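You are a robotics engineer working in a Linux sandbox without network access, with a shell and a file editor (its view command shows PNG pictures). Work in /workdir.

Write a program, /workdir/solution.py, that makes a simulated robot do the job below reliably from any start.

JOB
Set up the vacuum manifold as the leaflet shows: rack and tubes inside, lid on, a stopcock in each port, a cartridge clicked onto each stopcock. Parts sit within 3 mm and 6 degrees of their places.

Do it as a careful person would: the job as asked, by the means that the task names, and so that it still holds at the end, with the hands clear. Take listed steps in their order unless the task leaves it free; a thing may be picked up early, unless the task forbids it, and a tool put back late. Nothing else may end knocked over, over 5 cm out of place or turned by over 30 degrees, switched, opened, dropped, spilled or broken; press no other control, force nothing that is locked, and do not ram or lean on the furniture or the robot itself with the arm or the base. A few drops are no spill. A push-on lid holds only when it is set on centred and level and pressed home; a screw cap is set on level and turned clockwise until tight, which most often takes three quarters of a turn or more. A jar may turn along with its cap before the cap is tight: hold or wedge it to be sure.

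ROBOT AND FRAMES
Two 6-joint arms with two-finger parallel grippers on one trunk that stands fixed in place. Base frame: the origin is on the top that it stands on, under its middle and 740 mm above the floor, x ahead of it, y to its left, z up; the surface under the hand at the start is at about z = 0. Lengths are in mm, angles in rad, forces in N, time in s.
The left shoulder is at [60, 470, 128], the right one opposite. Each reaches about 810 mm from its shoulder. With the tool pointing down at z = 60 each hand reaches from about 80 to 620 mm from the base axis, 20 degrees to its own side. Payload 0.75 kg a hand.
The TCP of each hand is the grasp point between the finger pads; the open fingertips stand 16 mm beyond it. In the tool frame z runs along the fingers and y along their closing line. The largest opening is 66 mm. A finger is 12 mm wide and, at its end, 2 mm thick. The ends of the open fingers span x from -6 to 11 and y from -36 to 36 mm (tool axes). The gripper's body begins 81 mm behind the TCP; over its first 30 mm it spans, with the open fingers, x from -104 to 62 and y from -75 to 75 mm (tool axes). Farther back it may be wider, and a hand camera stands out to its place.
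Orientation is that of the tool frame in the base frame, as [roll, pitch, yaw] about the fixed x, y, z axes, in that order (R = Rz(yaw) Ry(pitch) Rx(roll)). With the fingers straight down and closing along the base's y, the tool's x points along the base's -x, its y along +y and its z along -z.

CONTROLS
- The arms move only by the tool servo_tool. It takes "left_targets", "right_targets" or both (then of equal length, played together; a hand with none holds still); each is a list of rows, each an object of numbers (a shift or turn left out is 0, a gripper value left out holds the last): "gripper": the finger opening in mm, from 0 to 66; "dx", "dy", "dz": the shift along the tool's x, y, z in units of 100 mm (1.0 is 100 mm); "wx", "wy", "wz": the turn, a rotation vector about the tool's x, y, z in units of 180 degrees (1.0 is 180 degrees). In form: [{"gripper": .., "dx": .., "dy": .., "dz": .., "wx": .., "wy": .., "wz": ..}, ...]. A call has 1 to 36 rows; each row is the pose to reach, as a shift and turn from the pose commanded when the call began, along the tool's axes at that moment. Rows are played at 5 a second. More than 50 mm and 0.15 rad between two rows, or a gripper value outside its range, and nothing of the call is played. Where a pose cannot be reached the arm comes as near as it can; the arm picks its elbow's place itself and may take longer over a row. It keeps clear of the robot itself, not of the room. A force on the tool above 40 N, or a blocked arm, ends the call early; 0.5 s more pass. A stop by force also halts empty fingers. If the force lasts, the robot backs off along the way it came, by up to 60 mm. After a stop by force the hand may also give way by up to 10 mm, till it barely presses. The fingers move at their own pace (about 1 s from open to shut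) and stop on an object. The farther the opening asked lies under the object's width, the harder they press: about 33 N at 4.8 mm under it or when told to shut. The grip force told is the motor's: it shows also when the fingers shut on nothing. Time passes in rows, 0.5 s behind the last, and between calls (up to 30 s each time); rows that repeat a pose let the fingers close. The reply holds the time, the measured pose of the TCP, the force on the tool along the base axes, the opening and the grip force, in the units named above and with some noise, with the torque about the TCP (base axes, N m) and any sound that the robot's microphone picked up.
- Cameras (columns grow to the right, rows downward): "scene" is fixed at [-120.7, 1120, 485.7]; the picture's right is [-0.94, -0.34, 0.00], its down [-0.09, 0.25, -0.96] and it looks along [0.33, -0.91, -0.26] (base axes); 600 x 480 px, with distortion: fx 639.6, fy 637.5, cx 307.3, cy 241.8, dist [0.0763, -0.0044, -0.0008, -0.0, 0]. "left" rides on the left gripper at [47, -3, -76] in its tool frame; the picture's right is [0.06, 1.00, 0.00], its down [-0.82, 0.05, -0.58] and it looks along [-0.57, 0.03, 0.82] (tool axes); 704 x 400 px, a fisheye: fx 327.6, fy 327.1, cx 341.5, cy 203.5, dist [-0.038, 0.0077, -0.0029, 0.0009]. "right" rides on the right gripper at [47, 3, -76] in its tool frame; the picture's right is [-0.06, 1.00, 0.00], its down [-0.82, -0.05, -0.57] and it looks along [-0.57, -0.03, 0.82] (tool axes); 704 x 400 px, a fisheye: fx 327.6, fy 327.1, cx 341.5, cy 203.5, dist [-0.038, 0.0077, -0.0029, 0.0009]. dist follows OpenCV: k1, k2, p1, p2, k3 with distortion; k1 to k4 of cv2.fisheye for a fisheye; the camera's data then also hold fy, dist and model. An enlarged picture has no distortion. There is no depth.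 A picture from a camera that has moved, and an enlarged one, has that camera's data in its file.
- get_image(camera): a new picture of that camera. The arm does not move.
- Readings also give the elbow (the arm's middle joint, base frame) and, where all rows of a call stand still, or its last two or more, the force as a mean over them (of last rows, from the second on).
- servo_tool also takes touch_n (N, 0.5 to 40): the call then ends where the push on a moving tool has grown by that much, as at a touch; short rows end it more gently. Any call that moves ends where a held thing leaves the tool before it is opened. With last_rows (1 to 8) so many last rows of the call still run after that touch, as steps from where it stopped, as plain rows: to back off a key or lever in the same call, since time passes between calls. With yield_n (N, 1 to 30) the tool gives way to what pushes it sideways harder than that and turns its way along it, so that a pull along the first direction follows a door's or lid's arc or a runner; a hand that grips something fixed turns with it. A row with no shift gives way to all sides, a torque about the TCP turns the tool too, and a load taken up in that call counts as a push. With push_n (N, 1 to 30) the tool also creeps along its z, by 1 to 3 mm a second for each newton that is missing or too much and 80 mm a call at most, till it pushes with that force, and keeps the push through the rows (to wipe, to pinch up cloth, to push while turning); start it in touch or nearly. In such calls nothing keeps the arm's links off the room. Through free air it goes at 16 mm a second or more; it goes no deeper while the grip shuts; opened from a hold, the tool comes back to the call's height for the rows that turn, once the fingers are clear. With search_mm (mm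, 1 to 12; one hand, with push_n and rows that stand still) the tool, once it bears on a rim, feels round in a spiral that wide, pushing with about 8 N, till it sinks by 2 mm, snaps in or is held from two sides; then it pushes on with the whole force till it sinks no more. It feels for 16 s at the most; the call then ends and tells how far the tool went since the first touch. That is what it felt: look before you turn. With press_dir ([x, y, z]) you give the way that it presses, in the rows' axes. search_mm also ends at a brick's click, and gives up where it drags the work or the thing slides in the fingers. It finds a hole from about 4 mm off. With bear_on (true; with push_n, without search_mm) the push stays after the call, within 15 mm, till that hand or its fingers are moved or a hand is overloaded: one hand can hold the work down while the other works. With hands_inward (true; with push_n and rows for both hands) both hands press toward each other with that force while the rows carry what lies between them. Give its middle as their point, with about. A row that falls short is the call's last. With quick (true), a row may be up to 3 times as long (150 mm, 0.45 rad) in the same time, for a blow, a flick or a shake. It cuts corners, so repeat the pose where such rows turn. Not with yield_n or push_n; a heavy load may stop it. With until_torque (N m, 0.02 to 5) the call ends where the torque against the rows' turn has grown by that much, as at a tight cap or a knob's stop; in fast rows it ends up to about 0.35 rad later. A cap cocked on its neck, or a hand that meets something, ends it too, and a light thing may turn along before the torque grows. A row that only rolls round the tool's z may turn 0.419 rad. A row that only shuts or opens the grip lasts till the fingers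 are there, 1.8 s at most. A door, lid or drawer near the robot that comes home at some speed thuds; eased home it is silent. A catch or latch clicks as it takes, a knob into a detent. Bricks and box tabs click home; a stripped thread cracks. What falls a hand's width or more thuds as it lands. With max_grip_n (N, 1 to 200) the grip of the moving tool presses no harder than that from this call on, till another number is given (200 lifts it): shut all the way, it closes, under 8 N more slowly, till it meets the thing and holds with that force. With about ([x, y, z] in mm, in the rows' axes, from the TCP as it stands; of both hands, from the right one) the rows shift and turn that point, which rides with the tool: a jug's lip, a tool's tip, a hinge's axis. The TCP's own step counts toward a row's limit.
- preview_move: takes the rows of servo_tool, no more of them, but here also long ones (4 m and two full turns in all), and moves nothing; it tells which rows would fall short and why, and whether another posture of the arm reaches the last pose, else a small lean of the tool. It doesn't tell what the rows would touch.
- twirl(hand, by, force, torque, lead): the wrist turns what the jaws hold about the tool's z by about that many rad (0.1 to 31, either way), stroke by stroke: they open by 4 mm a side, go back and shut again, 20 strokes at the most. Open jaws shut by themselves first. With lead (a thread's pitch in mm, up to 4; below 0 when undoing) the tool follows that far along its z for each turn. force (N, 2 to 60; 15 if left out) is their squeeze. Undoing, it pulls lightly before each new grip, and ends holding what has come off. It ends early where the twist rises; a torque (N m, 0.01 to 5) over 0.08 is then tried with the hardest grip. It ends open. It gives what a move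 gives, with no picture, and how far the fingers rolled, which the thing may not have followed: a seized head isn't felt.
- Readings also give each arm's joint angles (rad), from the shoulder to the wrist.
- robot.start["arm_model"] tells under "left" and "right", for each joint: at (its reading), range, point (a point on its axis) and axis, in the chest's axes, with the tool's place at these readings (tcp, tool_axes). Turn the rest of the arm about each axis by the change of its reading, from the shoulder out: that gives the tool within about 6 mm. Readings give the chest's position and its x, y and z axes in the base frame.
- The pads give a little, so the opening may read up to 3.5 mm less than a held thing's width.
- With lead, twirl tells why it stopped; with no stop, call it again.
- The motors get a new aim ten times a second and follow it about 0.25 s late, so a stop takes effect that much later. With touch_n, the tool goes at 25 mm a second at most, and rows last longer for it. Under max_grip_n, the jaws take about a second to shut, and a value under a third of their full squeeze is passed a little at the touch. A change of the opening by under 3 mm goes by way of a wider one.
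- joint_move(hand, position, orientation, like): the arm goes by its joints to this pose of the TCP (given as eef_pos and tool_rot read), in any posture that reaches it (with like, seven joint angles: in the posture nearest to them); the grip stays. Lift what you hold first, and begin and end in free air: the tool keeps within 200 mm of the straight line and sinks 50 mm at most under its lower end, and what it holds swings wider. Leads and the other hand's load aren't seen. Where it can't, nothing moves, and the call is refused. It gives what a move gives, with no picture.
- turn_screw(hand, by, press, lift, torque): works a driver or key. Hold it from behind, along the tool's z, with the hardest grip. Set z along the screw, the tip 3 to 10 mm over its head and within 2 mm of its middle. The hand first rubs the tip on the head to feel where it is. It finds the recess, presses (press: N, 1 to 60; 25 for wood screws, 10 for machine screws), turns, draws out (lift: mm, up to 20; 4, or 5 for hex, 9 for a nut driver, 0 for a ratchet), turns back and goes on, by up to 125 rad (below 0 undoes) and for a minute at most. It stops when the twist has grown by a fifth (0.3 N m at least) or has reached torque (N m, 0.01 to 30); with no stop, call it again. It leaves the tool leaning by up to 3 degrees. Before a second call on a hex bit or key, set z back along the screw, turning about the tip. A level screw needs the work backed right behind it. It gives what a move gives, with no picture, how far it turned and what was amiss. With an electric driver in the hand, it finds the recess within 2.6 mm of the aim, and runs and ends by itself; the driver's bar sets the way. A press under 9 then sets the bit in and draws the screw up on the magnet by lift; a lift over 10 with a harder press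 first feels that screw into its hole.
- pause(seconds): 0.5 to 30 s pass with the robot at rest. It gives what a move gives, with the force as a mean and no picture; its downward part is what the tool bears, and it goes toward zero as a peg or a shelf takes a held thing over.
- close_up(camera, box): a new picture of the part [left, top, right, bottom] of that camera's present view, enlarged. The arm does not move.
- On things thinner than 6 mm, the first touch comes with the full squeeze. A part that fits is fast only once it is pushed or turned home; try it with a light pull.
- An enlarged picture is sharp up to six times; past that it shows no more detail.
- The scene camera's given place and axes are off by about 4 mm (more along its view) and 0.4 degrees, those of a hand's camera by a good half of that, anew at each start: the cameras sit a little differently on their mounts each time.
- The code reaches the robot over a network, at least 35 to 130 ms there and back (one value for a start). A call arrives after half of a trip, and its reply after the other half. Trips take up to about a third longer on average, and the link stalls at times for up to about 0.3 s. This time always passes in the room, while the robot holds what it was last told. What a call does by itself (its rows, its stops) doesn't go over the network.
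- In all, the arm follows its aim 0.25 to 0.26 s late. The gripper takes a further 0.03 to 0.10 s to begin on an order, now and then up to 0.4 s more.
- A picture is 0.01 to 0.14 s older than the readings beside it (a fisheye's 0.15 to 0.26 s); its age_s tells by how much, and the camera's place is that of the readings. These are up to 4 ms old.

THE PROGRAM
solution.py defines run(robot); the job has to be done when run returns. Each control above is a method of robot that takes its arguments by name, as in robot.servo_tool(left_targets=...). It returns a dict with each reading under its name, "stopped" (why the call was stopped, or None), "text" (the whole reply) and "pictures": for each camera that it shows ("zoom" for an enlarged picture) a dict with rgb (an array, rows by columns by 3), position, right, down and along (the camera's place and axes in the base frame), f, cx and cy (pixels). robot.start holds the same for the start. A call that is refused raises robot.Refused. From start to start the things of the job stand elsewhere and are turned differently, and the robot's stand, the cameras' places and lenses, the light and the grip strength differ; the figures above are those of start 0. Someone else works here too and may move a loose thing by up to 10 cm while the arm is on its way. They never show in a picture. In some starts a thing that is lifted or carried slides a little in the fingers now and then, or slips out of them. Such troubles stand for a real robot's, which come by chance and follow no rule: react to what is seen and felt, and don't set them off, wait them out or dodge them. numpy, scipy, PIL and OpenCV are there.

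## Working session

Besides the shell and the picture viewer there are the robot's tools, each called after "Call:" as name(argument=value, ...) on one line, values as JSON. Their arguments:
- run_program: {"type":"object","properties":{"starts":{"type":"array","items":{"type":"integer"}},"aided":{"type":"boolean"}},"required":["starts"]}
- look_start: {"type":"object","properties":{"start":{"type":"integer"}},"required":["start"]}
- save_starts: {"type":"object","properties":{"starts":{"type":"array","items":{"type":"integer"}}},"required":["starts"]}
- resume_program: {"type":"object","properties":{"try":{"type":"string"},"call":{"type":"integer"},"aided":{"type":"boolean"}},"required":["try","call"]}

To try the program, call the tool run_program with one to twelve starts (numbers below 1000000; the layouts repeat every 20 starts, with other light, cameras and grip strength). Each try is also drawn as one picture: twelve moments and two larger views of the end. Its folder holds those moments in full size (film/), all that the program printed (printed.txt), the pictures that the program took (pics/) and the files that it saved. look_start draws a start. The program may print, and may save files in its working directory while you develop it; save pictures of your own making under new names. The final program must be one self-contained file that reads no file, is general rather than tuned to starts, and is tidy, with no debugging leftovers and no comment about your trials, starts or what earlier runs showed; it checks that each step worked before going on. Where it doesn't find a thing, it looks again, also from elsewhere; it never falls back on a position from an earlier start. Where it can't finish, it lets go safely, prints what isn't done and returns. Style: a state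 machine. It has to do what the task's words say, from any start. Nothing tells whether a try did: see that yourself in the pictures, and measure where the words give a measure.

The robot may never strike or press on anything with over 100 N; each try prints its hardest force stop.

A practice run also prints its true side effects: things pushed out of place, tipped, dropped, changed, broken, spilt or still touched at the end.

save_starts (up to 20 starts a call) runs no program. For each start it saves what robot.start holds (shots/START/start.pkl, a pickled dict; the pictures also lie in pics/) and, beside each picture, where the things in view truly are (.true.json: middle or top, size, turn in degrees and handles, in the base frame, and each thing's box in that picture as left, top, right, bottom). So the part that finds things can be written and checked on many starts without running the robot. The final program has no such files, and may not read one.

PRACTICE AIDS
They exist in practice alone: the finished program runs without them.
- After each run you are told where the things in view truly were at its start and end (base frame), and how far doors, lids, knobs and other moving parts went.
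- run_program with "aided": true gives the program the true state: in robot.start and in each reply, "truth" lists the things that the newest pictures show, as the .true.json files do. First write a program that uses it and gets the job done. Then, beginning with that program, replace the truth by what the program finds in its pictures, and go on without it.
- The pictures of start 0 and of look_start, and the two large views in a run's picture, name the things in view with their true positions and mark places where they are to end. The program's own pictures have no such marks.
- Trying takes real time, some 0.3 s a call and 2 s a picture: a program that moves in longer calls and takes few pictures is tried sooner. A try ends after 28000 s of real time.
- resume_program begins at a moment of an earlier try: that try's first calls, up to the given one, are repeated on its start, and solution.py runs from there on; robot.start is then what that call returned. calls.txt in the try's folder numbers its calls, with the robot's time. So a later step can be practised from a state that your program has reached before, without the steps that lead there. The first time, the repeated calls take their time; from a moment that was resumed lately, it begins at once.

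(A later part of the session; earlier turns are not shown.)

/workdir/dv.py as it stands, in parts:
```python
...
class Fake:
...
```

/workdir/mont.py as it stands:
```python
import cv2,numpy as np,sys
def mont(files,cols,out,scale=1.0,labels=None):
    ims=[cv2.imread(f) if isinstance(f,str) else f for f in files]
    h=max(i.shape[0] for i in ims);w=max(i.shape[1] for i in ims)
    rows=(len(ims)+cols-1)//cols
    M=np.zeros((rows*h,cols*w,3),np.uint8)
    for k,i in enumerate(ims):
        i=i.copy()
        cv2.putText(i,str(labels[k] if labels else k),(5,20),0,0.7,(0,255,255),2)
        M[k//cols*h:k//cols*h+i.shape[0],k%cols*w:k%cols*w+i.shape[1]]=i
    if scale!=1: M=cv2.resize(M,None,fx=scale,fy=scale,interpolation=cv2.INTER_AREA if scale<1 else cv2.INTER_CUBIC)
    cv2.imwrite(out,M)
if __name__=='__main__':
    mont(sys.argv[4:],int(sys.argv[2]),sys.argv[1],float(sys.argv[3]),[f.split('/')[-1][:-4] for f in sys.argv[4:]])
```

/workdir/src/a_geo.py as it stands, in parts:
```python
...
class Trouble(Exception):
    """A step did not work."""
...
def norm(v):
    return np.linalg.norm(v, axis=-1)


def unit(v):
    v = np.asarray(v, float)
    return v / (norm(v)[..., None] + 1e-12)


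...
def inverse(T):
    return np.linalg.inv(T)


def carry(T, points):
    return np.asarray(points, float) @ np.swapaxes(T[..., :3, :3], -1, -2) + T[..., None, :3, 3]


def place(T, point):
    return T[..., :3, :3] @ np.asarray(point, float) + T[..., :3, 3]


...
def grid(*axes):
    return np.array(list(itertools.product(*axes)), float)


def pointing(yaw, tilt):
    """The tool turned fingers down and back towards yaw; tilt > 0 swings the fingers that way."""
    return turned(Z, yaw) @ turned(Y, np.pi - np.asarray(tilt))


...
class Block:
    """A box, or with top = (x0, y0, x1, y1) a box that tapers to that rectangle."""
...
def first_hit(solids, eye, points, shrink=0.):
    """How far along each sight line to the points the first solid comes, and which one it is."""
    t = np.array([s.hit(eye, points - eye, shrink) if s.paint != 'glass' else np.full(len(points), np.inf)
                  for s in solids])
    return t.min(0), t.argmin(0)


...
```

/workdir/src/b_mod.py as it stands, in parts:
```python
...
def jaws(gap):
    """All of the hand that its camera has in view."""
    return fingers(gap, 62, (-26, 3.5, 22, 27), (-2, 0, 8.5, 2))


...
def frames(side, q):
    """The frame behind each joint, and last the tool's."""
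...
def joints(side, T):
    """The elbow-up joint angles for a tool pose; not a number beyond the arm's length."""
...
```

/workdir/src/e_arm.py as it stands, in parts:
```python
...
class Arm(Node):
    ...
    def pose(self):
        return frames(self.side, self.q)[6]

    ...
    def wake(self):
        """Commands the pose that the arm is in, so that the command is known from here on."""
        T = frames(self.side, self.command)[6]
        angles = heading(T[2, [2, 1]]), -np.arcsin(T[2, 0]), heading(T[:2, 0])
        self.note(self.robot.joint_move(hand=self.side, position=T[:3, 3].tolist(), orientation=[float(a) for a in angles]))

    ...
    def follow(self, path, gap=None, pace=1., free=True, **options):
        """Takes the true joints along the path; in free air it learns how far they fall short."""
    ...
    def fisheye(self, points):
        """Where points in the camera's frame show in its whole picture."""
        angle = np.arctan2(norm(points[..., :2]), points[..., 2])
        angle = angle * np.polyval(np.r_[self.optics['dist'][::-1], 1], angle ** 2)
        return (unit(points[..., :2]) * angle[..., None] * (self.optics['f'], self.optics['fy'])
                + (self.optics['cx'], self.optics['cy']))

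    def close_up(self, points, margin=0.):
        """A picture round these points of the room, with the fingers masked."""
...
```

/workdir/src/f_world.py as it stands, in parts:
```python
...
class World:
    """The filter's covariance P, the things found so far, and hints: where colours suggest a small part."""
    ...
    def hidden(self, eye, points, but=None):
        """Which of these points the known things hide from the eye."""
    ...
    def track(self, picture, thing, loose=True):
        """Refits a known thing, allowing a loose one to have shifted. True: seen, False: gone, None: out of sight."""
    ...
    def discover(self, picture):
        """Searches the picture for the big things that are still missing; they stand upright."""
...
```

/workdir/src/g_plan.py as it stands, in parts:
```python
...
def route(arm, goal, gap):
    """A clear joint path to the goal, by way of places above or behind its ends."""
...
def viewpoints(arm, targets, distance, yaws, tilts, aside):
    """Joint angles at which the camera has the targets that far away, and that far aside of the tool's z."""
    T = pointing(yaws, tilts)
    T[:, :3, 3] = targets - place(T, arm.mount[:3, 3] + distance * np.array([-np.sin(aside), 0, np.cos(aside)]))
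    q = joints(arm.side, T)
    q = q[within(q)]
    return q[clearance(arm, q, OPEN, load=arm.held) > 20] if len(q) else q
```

Call:
run_program(starts=[42,44])

```text
start 42: the program ran to its end; ended at 127 s after 50 calls; force stops 0; side effects: none; picture: runs/015_start42/film.png
truly, at the start (base frame, mm): vacuum tank middle [190.0, -66.0, 61.0], turned -174.0 degrees; collection rack middle [250.0, 270.0, 52.0], turned -90.0 degrees; collection tube middle [365.0, 332.0, 49.0], turned -90.0 degrees; collection tube middle [365.0, 270.0, 49.0], turned -90.0 degrees; collection tube middle [365.0, 208.0, 49.0], turned -90.0 degrees; collection tube middle [450.0, 332.0, 49.0], turned -90.0 degrees; collection tube middle [450.0, 270.0, 49.0], turned -90.0 degrees; collection tube middle [450.0, 208.0, 49.0], turned -90.0 degrees; manifold lid middle [245.0, -280.0, 24.0], turned -90.0 degrees; stopcock middle [482.0, -42.0, 19.0], turned 29.0 degrees; stopcock middle [420.0, -31.0, 19.0], turned 145.0 degrees; stopcock middle [137.0, -303.0, 5.0], turned -85.0 degrees; stopcock middle [131.0, -284.0, 19.0], turned 72.0 degrees; stopcock middle [332.0, -249.0, 23.0], turned -17.0 degrees; stopcock middle [447.0, -467.0, 19.0], turned 55.0 degrees; extraction cartridge middle [416.0, 39.0, 9.0], turned -5.0 degrees
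truly, at the end (base frame, mm): vacuum tank middle [190.0, -66.0, 61.0], turned -174.0 degrees; collection rack middle [302.0, 260.0, 52.0], turned -94.0 degrees; collection tube middle [365.0, 332.0, 49.0], turned -90.0 degrees; collection tube middle [365.0, 270.0, 49.0], turned -90.0 degrees; collection tube middle [365.0, 208.0, 49.0], turned -90.0 degrees; collection tube middle [450.0, 332.0, 49.0], turned -90.0 degrees; collection tube middle [450.0, 270.0, 49.0], turned -90.0 degrees; collection tube middle [450.0, 208.0, 49.0], turned -90.0 degrees; manifold lid middle [245.0, -280.0, 24.0], turned -90.0 degrees; stopcock middle [482.0, -42.0, 19.0], turned 29.0 degrees; stopcock middle [420.0, -31.0, 19.0], turned 145.0 degrees; stopcock middle [137.0, -303.0, 5.0], turned -85.0 degrees; stopcock middle [131.0, -284.0, 19.0], turned 72.0 degrees; stopcock middle [332.0, -249.0, 23.0], turned -17.0 degrees; stopcock middle [447.0, -467.0, 19.0], turned 55.0 degrees; extraction cartridge middle [416.0, 39.0, 9.0], turned -5.0 degrees
['tube tray', 'rack', 'parts tray', 'lid']
[0.82 0.73 0.87 2.53 2.   2.85] [1.79 2.07 2.37 6.45 5.35 7.23] [ 1.65  0.45 -0.52 -0.4  -0.86  2.13] [ 0.58 -0.57 -0.06  0.94  0.97 -0.18]

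start 44: the program ran to its end; ended at 44 s after 15 calls; force stops 0; side effects: none; picture: runs/015_start44/film.png
truly, at the start (base frame, mm): vacuum tank middle [333.0, 7.0, 61.0], turned -173.0 degrees; collection rack middle [181.0, 258.0, 52.0], turned -96.0 degrees; collection tube middle [302.0, 307.0, 49.0], turned -96.0 degrees; collection tube middle [295.0, 245.0, 49.0], turned -96.0 degrees; collection tube middle [288.0, 184.0, 49.0], turned -96.0 degrees; collection tube middle [386.0, 297.0, 49.0], turned -96.0 degrees; collection tube middle [380.0, 236.0, 49.0], turned -96.0 degrees; collection tube middle [373.0, 174.0, 49.0], turned -96.0 degrees; manifold lid middle [245.0, -280.0, 24.0], turned -90.0 degrees; stopcock middle [120.0, -135.0, 19.0], turned -70.0 degrees; stopcock middle [531.0, -397.0, 12.0], turned 85.0 degrees; stopcock middle [412.0, -96.0, 19.0], turned -167.0 degrees; stopcock middle [487.0, -26.0, 19.0], turned -56.0 degrees; stopcock middle [406.0, -301.0, 23.0], turned -155.0 degrees; stopcock middle [322.0, -156.0, 19.0], turned -49.0 degrees; extraction cartridge middle [405.0, -242.0, 12.0], turned -23.0 degrees
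truly, at the end (base frame, mm): vacuum tank middle [333.0, 7.0, 61.0], turned -173.0 degrees; collection rack middle [181.0, 258.0, 52.0], turned -96.0 degrees; collection tube middle [302.0, 307.0, 49.0], turned -96.0 degrees; collection tube middle [295.0, 245.0, 49.0], turned -96.0 degrees; collection tube middle [288.0, 184.0, 49.0], turned -96.0 degrees; collection tube middle [386.0, 297.0, 49.0], turned -96.0 degrees; collection tube middle [380.0, 236.0, 49.0], turned -96.0 degrees; collection tube middle [373.0, 174.0, 49.0], turned -96.0 degrees; manifold lid middle [245.0, -280.0, 24.0], turned -90.0 degrees; stopcock middle [120.0, -135.0, 19.0], turned -70.0 degrees; stopcock middle [531.0, -397.0, 12.0], turned 85.0 degrees; stopcock middle [412.0, -96.0, 19.0], turned -167.0 degrees; stopcock middle [487.0, -26.0, 19.0], turned -56.0 degrees; stopcock middle [406.0, -301.0, 23.0], turned -155.0 degrees; stopcock middle [322.0, -156.0, 19.0], turned -49.0 degrees; extraction cartridge middle [405.0, -242.0, 12.0], turned -23.0 degrees
['tube tray']
[1.02 0.53 1.04 2.76 2.34 1.6 ] [2.03 1.33 1.8  5.59 5.   2.65] [-2.51 -0.13 -1.06  2.06 -1.35 -3.7 ] [-1.15  1.75 -3.06 -0.26  2.57 -0.98]
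```

```bash
cd /workdir; ls runs/015_start44/pics runs/015_start42/pics | grep png | tr '\n' ' '; python3 mont.py v/a.png 4 0.6 $(ls runs/015_start44/pics/*zoom.png) $(ls runs/015_start42/pics/*zoom.png | head -4)
```

```text
000_left.png 000_right.png 000_scene.png 007_zoom.png 010_zoom.png 013_zoom.png 017_zoom.png 019_zoom.png 022_zoom.png 024_zoom.png 027_zoom.png 029_zoom.png 032_zoom.png 034_zoom.png 038_zoom.png 041_zoom.png 044_zoom.png 047_zoom.png 050_zoom.png 052_zoom.png 055_zoom.png 058_zoom.png 060_zoom.png 063_zoom.png 065_zoom.png 000_left.png 000_right.png 000_scene.png 008_zoom.png 012_zoom.png 015_zoom.png 018_zoom.png 021_zoom.png 
```

View /workdir/v/a.png

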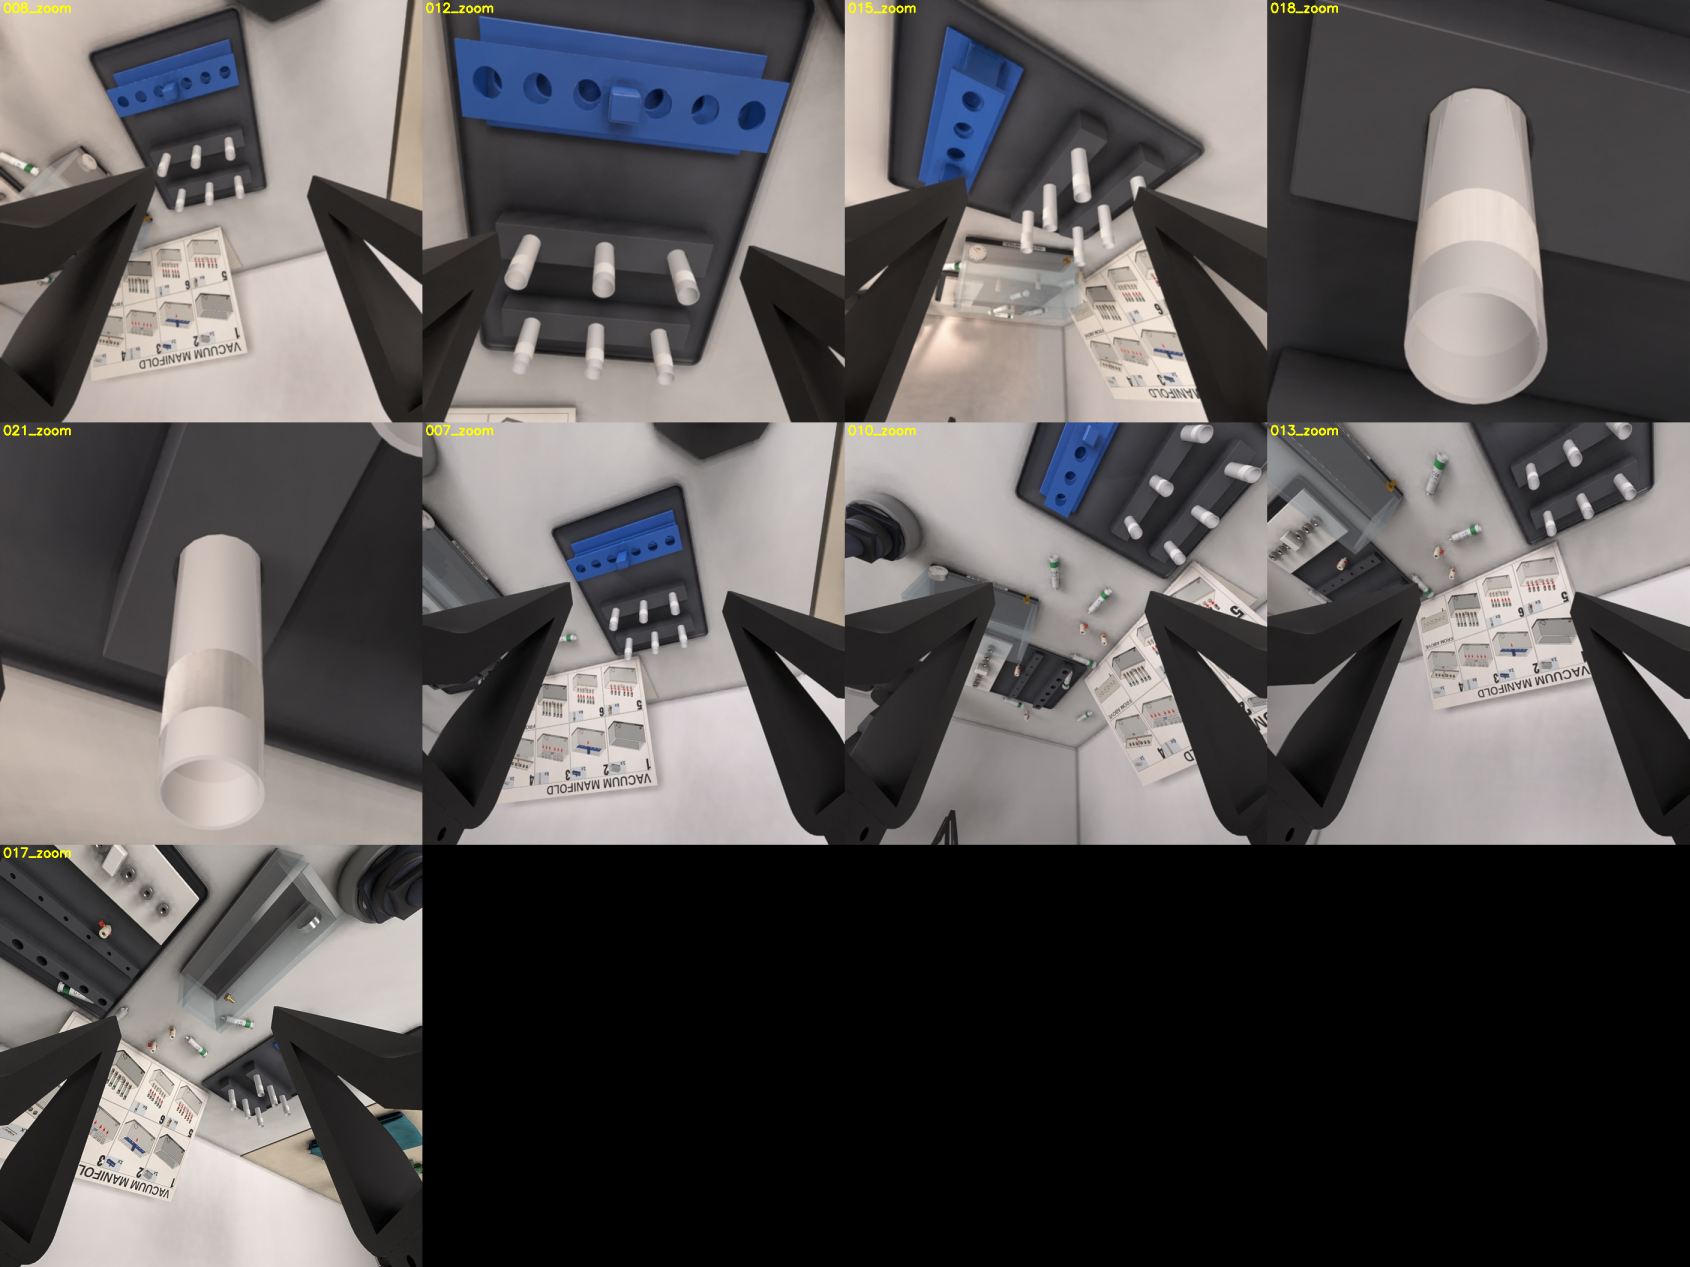

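```bash
cd /workdir; cat > src/h_eye.py <<'E'


# ---------------------------------------------------------------- going about and looking

class Hands:
    """Both arms, of which one works at a time."""

    def __init__(self, robot):
        self.world = World()
        self.arms = [Arm(self.world, robot, side) for side in SHOULDERS]
        self.cells = grid(np.arange(0, 730, 35), np.arange(-570, 500, 35), [15])
        self.unseen = np.exp(-((self.cells[:, 0] - 330) / 500) ** 2 - ((self.cells[:, 1] + 50) / 600) ** 2)

    def park(self, arm):
        q = joints(arm.side, pose((300, SHOULDERS[arm.side][1], 330)) @ pointing(0, 0))
        if norm(arm.q - q) > .1:
            self.go(arm, q, False)

    def go(self, arm, q, alone=True):
        if alone:
            self.park(next(other for other in self.arms if other is not arm))
        path = route(arm, q, arm.gap)
        if path is None:
            raise Trouble(f'no clear way for the {arm.side} arm')
        arm.follow(path)

    def sight(self, arm, q, points):
        """How well each point would show from these joint angles, from 0 to 1."""
        T = frames(arm.side, q)[6]
        C = T @ arm.lens.local
        seen = carry(inverse(C), points)
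        shows = (np.abs(arm.fisheye(seen) - arm.extent / 2).max(1) < arm.extent[1] / 2 - 15) & (seen[:, 2] > 60)
        shows &= first_hit(jaws(arm.gap), arm.lens.local[:3, 3], carry(inverse(T), points), -4)[0] > 1
        shows[shows] = ~self.world.hidden(C[:3, 3], points[shows])
        return shows * np.clip(1.3 * unit(C[:3, 3] - points)[:, 2], 0, 1) * np.minimum(560 / norm(seen), 1) ** 2

    def visit(self, targets, distance, worth, tilts=(-55, 35)):
        """Goes to the view of one of the targets that is worth most for the way to it."""
        options = []
        for arm in self.arms:
            q = viewpoints(arm, targets[RANDOM.integers(len(targets), size=500)], distance,
                           RANDOM.uniform(-np.pi, np.pi, 500), RANDOM.uniform(*tilts, 500) * DEG, 22 * DEG)
            options += [(worth(arm, q) / (8 + norm(q - arm.q)), arm, q) for q in q[:30]]
        for _, arm, q in sorted(options, key=lambda option: -option[0])[:8]:
            if route(arm, q, arm.gap) is not None:
                self.go(arm, q)
                return arm
        raise Trouble('no view can be reached')

    def survey(self):
        """Looks from high up at what has been seen least."""
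        targets = self.cells[RANDOM.choice(len(self.cells), 100, p=self.unseen / self.unseen.sum())]
        arm = self.visit(targets, 520, lambda arm, q: self.unseen @ self.sight(arm, q, self.cells))
        self.unseen *= 1 - .8 * self.sight(arm, arm.q, self.cells)
        picture = arm.close_up([place(arm.lens.pose, Z)], 200)
        for thing in sorted(self.world.things, key=lambda thing: -thing.box.size):
            if thing.kind in BIG:
                self.world.track(picture, thing)
        self.world.discover(picture)
E
cat > solution.py <<'E'
import sys; sys.path.insert(0,'/workdir')
from dv import *
def run(robot):
    h=Hands(robot);w=h.world;log=[]
    ROOM.append(Block((470,-230,0),(760,230,275),top=(610,-230,760,230)))
    cu=Arm.close_up
    def rec(a,*r): log.append(a.side);return cu(a,*r)
    Arm.close_up=rec
    def snap(a,pts,m=0):
        pic=a.close_up(pts,m)
        for th in sorted(w.things,key=lambda t:-t.box.size):
            if th.kind!='tube': w.track(pic,th)
    for a in h.arms: a.wake();h.park(a)
    for i in range(7): h.survey();print([t.kind for t in w.things if t.kind!='tube'])
    w.clutter=70
    def orbit(kind,d,views):
        th=w.the(kind)
        if not th: return
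        for az,el in views:
            want=th.pose[:3,:3]@np.array([np.cos(az*DEG)*np.cos(el*DEG),np.sin(az*DEG)*np.cos(el*DEG),np.sin(el*DEG)]);pts=carry(th.pose,th.box.corners*.95)
            def worth(a,q):
                C=frames(a.side,q)[6]@a.mount
                return np.exp(12*unit(C[:3,3]-th.middle)@want)*(.1+(h.sight(a,q,pts+30*want)>0).mean()**2)
            try: snap(h.visit(np.array([th.middle]),d,worth,(-70,60)),pts,5)
            except Trouble as e: print(e)
    orbit('tank',290,((-90,35),(-50,45),(-130,45),(-90,85),(90,50)))
    orbit('lid',240,((90,45),(0,45),(-90,45)))
    orbit('parts tray',350,((90,45),(180,50)))
    orbit('tube tray',350,((-90,45),(180,50)))
    orbit('rack',240,((90,35),(-90,35),(0,40),(180,40),(90,85)))
    pickle.dump(log,open('log.pkl','wb'))
E
cat > /tmp/a.py <<'E'
import sys; sys.path.insert(0,'/workdir')
from dv import *
h=Hands(Fake(2))
def go(a,q,alone=True): a.reading=q
h.go=go
for a in h.arms: h.park(a)
for i in range(8):
    t=time.time();targets = h.cells[RANDOM.choice(len(h.cells), 100, p=h.unseen / h.unseen.sum())]
    arm = h.visit(targets, 520, lambda arm, q: h.unseen @ h.sight(arm, q, h.cells))
    h.unseen *= 1 - .8 * h.sight(arm, arm.q, h.cells);print(arm.side,arm.q,arm.lens.pose[:3,2:].T.ravel(),h.unseen.sum(),time.time()-t)
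E
python3 /tmp/a.py
```

```text
left [-0.12 -0.32  1.35 -0.18  2.03  1.08] [  0.23  -0.67  -0.7  270.89 466.51 454.45] 308.5512977484409 0.2855057716369629
right [0.27 0.09 0.91 0.68 1.86 2.12] [  -0.04    0.06   -1.    388.41 -262.74  513.56] 199.02953691030302 0.3076798915863037
right [ 1.2  -0.13  1.37  0.3   1.12  2.76] [ -0.03   0.22  -0.97 173.28 -62.6  482.54] 149.0313861361901 0.22789931297302246
right [ 1.08 -0.16  1.05  0.52  2.05  2.13] [   0.08   -0.12   -0.99  104.4  -182.41  532.85] 118.1101327464797 0.1796879768371582
right [0.08 0.07 1.24 0.79 1.35 2.09] [   0.09    0.29   -0.95  485.46 -322.61  461.7 ] 88.42003754292324 0.27266716957092285
left [-0.06  0.03  0.98 -0.43  1.61 -2.53] [  0.01  -0.06  -1.   462.81 371.1  515.73] 65.72013343240684 0.2614278793334961
right [ 0.61 -0.18  1.12  0.34  1.76  2.59] [  -0.05   -0.06   -1.    293.51 -227.75  528.71] 51.76067694012268 0.20845317840576172
right [ 0.38  0.18  0.73 -0.12  2.13  0.74] [   0.61   -0.31   -0.73  357.99 -323.81  465.5 ] 40.02757195998433 0.3588719367980957
```

Call:
run_program(starts=[42,44])

```text
start 42: the program ran to its end; ended at 179 s after 51 calls; force stops 1, the hardest at 40 N; side effects: none; picture: runs/016_start42/film.png
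truly, at the start (base frame, mm): vacuum tank middle [190.0, -66.0, 61.0], turned -174.0 degrees; collection rack middle [250.0, 270.0, 52.0], turned -90.0 degrees; collection tube middle [365.0, 332.0, 49.0], turned -90.0 degrees; collection tube middle [365.0, 270.0, 49.0], turned -90.0 degrees; collection tube middle [365.0, 208.0, 49.0], turned -90.0 degrees; collection tube middle [450.0, 332.0, 49.0], turned -90.0 degrees; collection tube middle [450.0, 270.0, 49.0], turned -90.0 degrees; collection tube middle [450.0, 208.0, 49.0], turned -90.0 degrees; manifold lid middle [245.0, -280.0, 24.0], turned -90.0 degrees; stopcock middle [482.0, -42.0, 19.0], turned 29.0 degrees; stopcock middle [420.0, -31.0, 19.0], turned 145.0 degrees; stopcock middle [137.0, -303.0, 5.0], turned -85.0 degrees; stopcock middle [131.0, -284.0, 19.0], turned 72.0 degrees; stopcock middle [332.0, -249.0, 23.0], turned -17.0 degrees; stopcock middle [447.0, -467.0, 19.0], turned 55.0 degrees; extraction cartridge middle [416.0, 39.0, 9.0], turned -5.0 degrees
truly, at the end (base frame, mm): vacuum tank middle [190.0, -15.0, 65.0], turned -178.0 degrees; collection rack middle [250.0, 270.0, 52.0], turned -90.0 degrees; collection tube middle [365.0, 332.0, 49.0], turned -90.0 degrees; collection tube middle [365.0, 270.0, 49.0], turned -90.0 degrees; collection tube middle [365.0, 208.0, 49.0], turned -90.0 degrees; collection tube middle [450.0, 332.0, 49.0], turned -90.0 degrees; collection tube middle [450.0, 270.0, 49.0], turned -90.0 degrees; collection tube middle [450.0, 208.0, 49.0], turned -90.0 degrees; manifold lid middle [245.0, -280.0, 24.0], turned -90.0 degrees; stopcock middle [482.0, -42.0, 19.0], turned 29.0 degrees; stopcock middle [420.0, -31.0, 19.0], turned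 145.0 degrees; stopcock middle [137.0, -303.0, 5.0], turned -85.0 degrees; stopcock middle [131.0, -284.0, 19.0], turned 72.0 degrees; stopcock middle [332.0, -249.0, 23.0], turned -17.0 degrees; stopcock middle [447.0, -467.0, 19.0], turned 55.0 degrees; extraction cartridge middle [416.0, 39.0, 9.0], turned -5.0 degrees
['tube tray', 'rack']
['tube tray', 'rack', 'parts tray', 'lid']
['tube tray', 'rack', 'parts tray', 'lid']
['tube tray', 'rack', 'parts tray', 'lid']
['tube tray', 'rack', 'parts tray', 'lid']
['tube tray', 'rack', 'parts tray', 'lid']
['tube tray', 'rack', 'parts tray', 'lid']
the left arm stopped: stopped in row 21 (left hand): the force on the tool passed its limit at 40 N (the readings are from after the stop); the commanded pose is now the measured one

start 44: the program ran to its end; ended at 179 s after 51 calls; force stops 0; side effects: none; picture: runs/016_start44/film.png
truly, at the start (base frame, mm): vacuum tank middle [333.0, 7.0, 61.0], turned -173.0 degrees; collection rack middle [181.0, 258.0, 52.0], turned -96.0 degrees; collection tube middle [302.0, 307.0, 49.0], turned -96.0 degrees; collection tube middle [295.0, 245.0, 49.0], turned -96.0 degrees; collection tube middle [288.0, 184.0, 49.0], turned -96.0 degrees; collection tube middle [386.0, 297.0, 49.0], turned -96.0 degrees; collection tube middle [380.0, 236.0, 49.0], turned -96.0 degrees; collection tube middle [373.0, 174.0, 49.0], turned -96.0 degrees; manifold lid middle [245.0, -280.0, 24.0], turned -90.0 degrees; stopcock middle [120.0, -135.0, 19.0], turned -70.0 degrees; stopcock middle [531.0, -397.0, 12.0], turned 85.0 degrees; stopcock middle [412.0, -96.0, 19.0], turned -167.0 degrees; stopcock middle [487.0, -26.0, 19.0], turned -56.0 degrees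; stopcock middle [406.0, -301.0, 23.0], turned -155.0 degrees; stopcock middle [322.0, -156.0, 19.0], turned -49.0 degrees; extraction cartridge middle [405.0, -242.0, 12.0], turned -23.0 degrees
truly, at the end (base frame, mm): vacuum tank middle [333.0, 7.0, 61.0], turned -173.0 degrees; collection rack middle [181.0, 258.0, 52.0], turned -96.0 degrees; collection tube middle [302.0, 307.0, 49.0], turned -96.0 degrees; collection tube middle [295.0, 245.0, 49.0], turned -96.0 degrees; collection tube middle [288.0, 184.0, 49.0], turned -96.0 degrees; collection tube middle [386.0, 297.0, 49.0], turned -96.0 degrees; collection tube middle [380.0, 236.0, 49.0], turned -96.0 degrees; collection tube middle [373.0, 174.0, 49.0], turned -96.0 degrees; manifold lid middle [245.0, -280.0, 24.0], turned -90.0 degrees; stopcock middle [120.0, -135.0, 19.0], turned -70.0 degrees; stopcock middle [531.0, -397.0, 12.0], turned 85.0 degrees; stopcock middle [412.0, -96.0, 19.0], turned -167.0 degrees; stopcock middle [487.0, -26.0, 19.0], turned -56.0 degrees; stopcock middle [406.0, -301.0, 23.0], turned -155.0 degrees; stopcock middle [322.0, -156.0, 19.0], turned -49.0 degrees; extraction cartridge middle [405.0, -242.0, 12.0], turned -23.0 degrees
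['tube tray', 'parts tray']
['tube tray', 'parts tray']
['tube tray', 'parts tray']
['tube tray', 'parts tray', 'rack', 'lid']
['tube tray', 'parts tray', 'rack', 'lid']
['tube tray', 'parts tray', 'rack', 'lid']
['tube tray', 'parts tray', 'rack', 'lid']
```

```bash
cd /workdir; tail -22 runs/016_start42/calls.txt | cut -c1-170; python3 mont.py v/a.png 5 0.55 $(ls runs/016_start42/pics/*zoom.png)
```

```text
30 103.9 s close_up
31 110.5 s servo_tool
32 115.9 s servo_tool
33 116.0 s close_up
34 122.2 s servo_tool
35 127.0 s servo_tool
36 127.0 s close_up
37 133.6 s servo_tool
38 136.4 s servo_tool
39 136.5 s close_up
40 142.6 s servo_tool
41 142.6 s close_up
42 148.6 s servo_tool
43 148.6 s close_up
44 153.5 s servo_tool
45 159.0 s servo_tool
46 159.0 s close_up
47 165.8 s servo_tool
48 170.2 s servo_tool
49 170.3 s close_up
50 178.6 s servo_tool
51 178.7 s close_up
```

View /workdir/v/a.png

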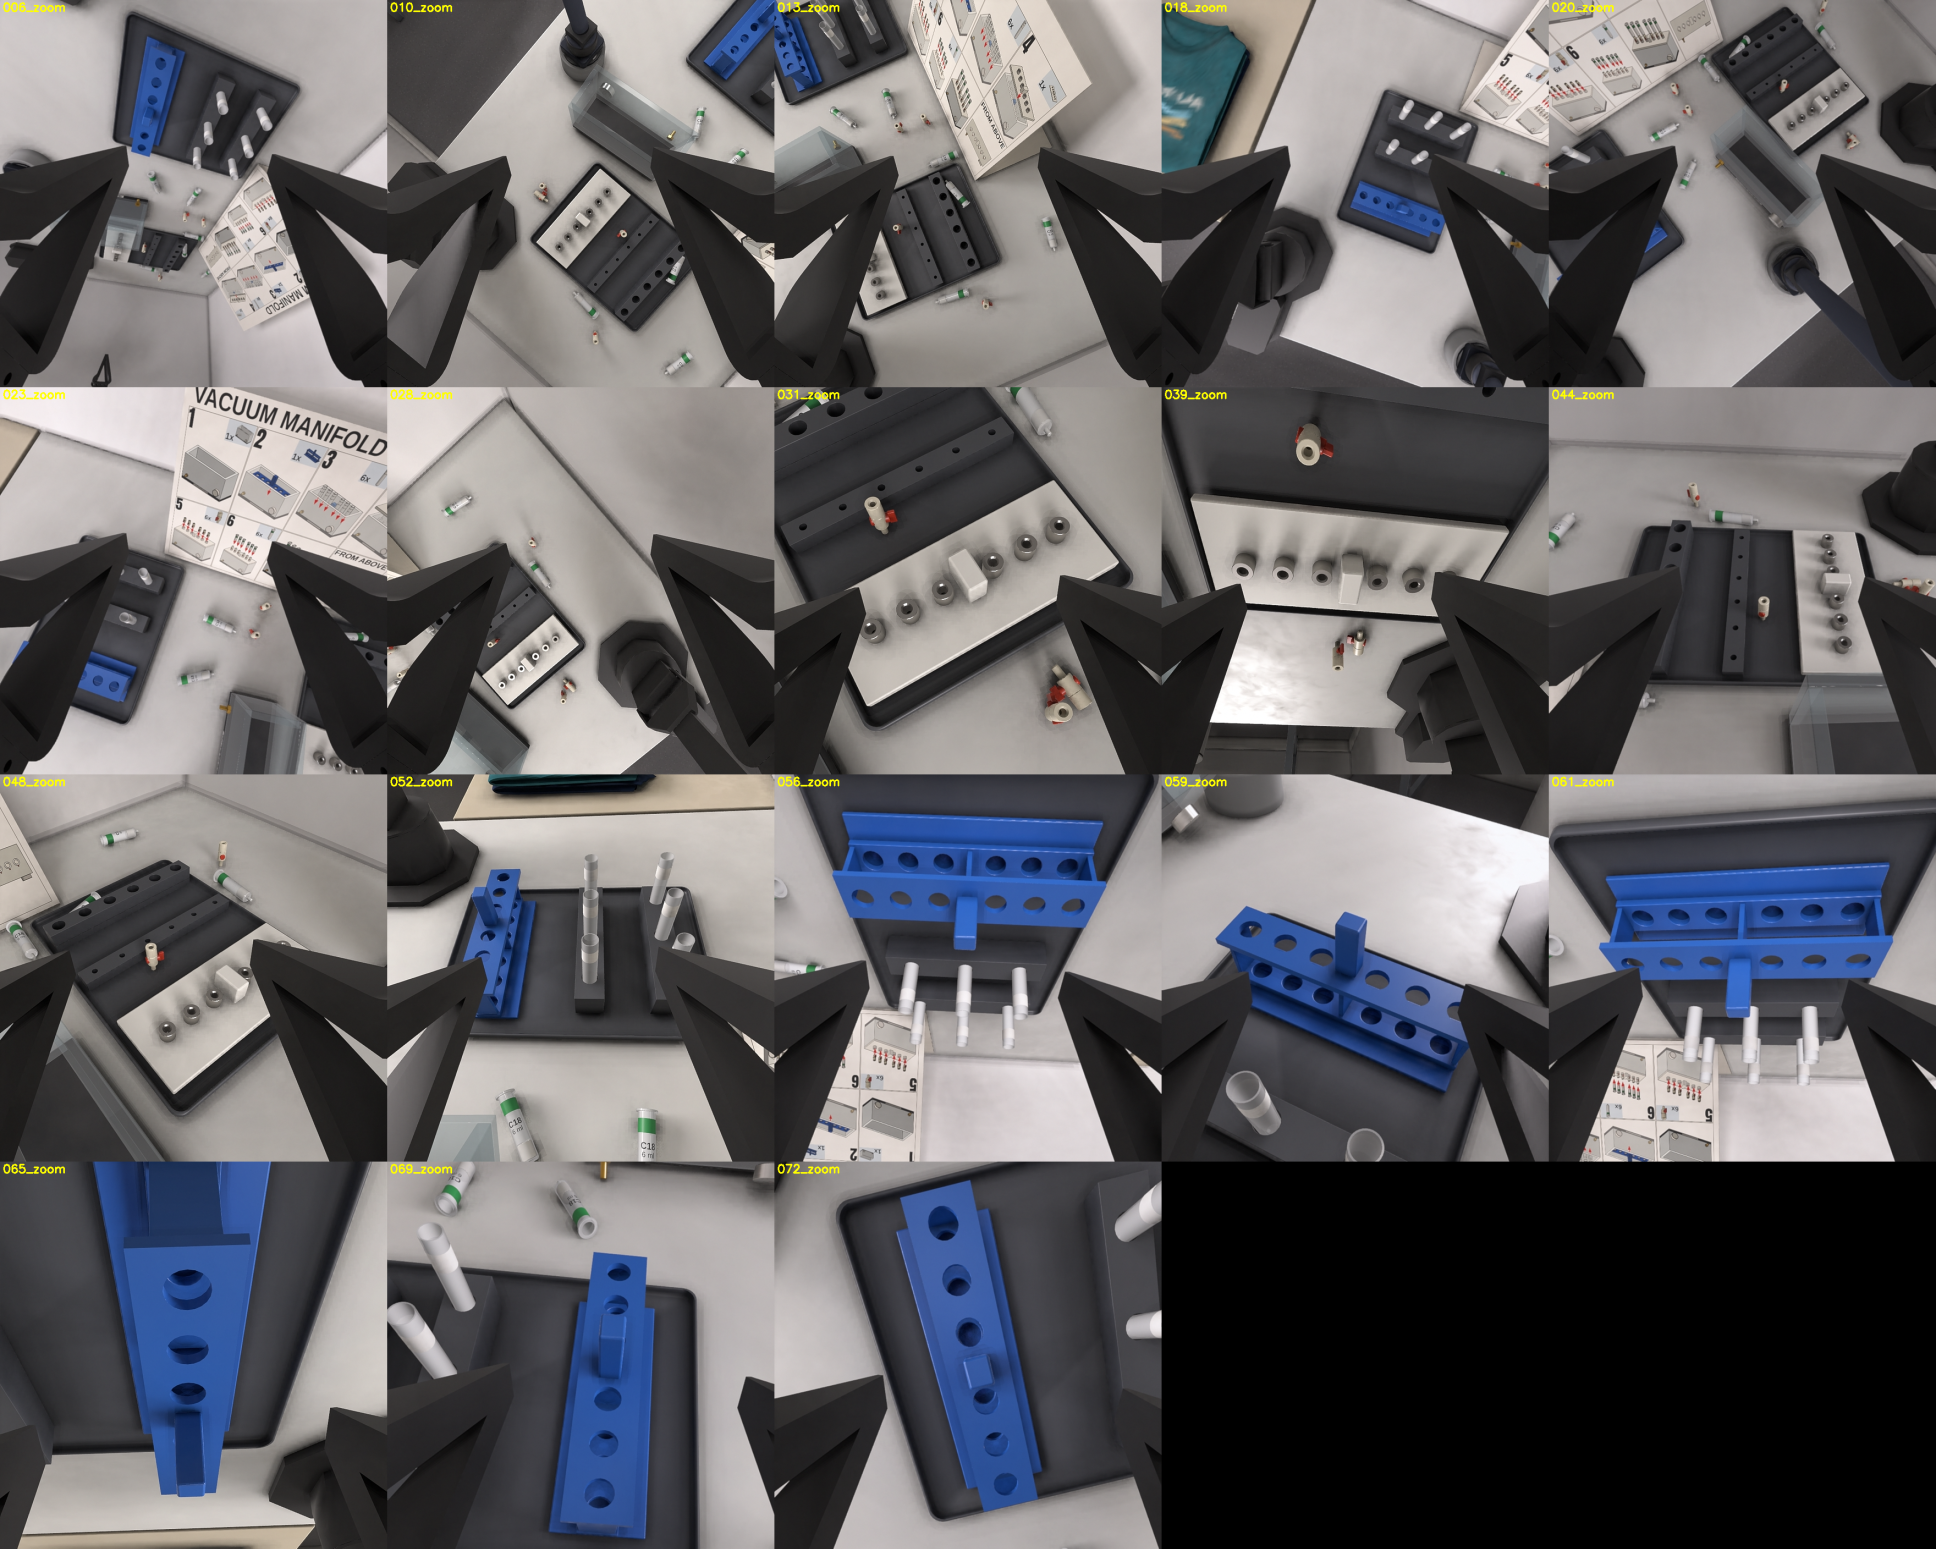

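```bash
cd /workdir; python3 - <<'E'
import cv2,numpy as np
from mont import mont
def g(f,b,k,ga=.65):
    im=cv2.imread(f)[b[1]:b[3],b[0]:b[2]];im=(255*(im/255.)**ga).astype(np.uint8);return cv2.resize(im,None,fx=k,fy=k,interpolation=cv2.INTER_CUBIC)
d='runs/016_start42/pics/'
mont([g(d+'056_zoom.png',(80,40,630,350),1.7),g(d+'059_zoom.png',(80,220,630,600),1.7),g(d+'061_zoom.png',(80,140,640,460),1.7),g(d+'065_zoom.png',(120,0,600,330),1.9)],2,'v/a.png')
E
python3 mont.py v/b.png 5 0.55 $(ls runs/016_start44/pics/*zoom.png)
```

```text
(no output)
```

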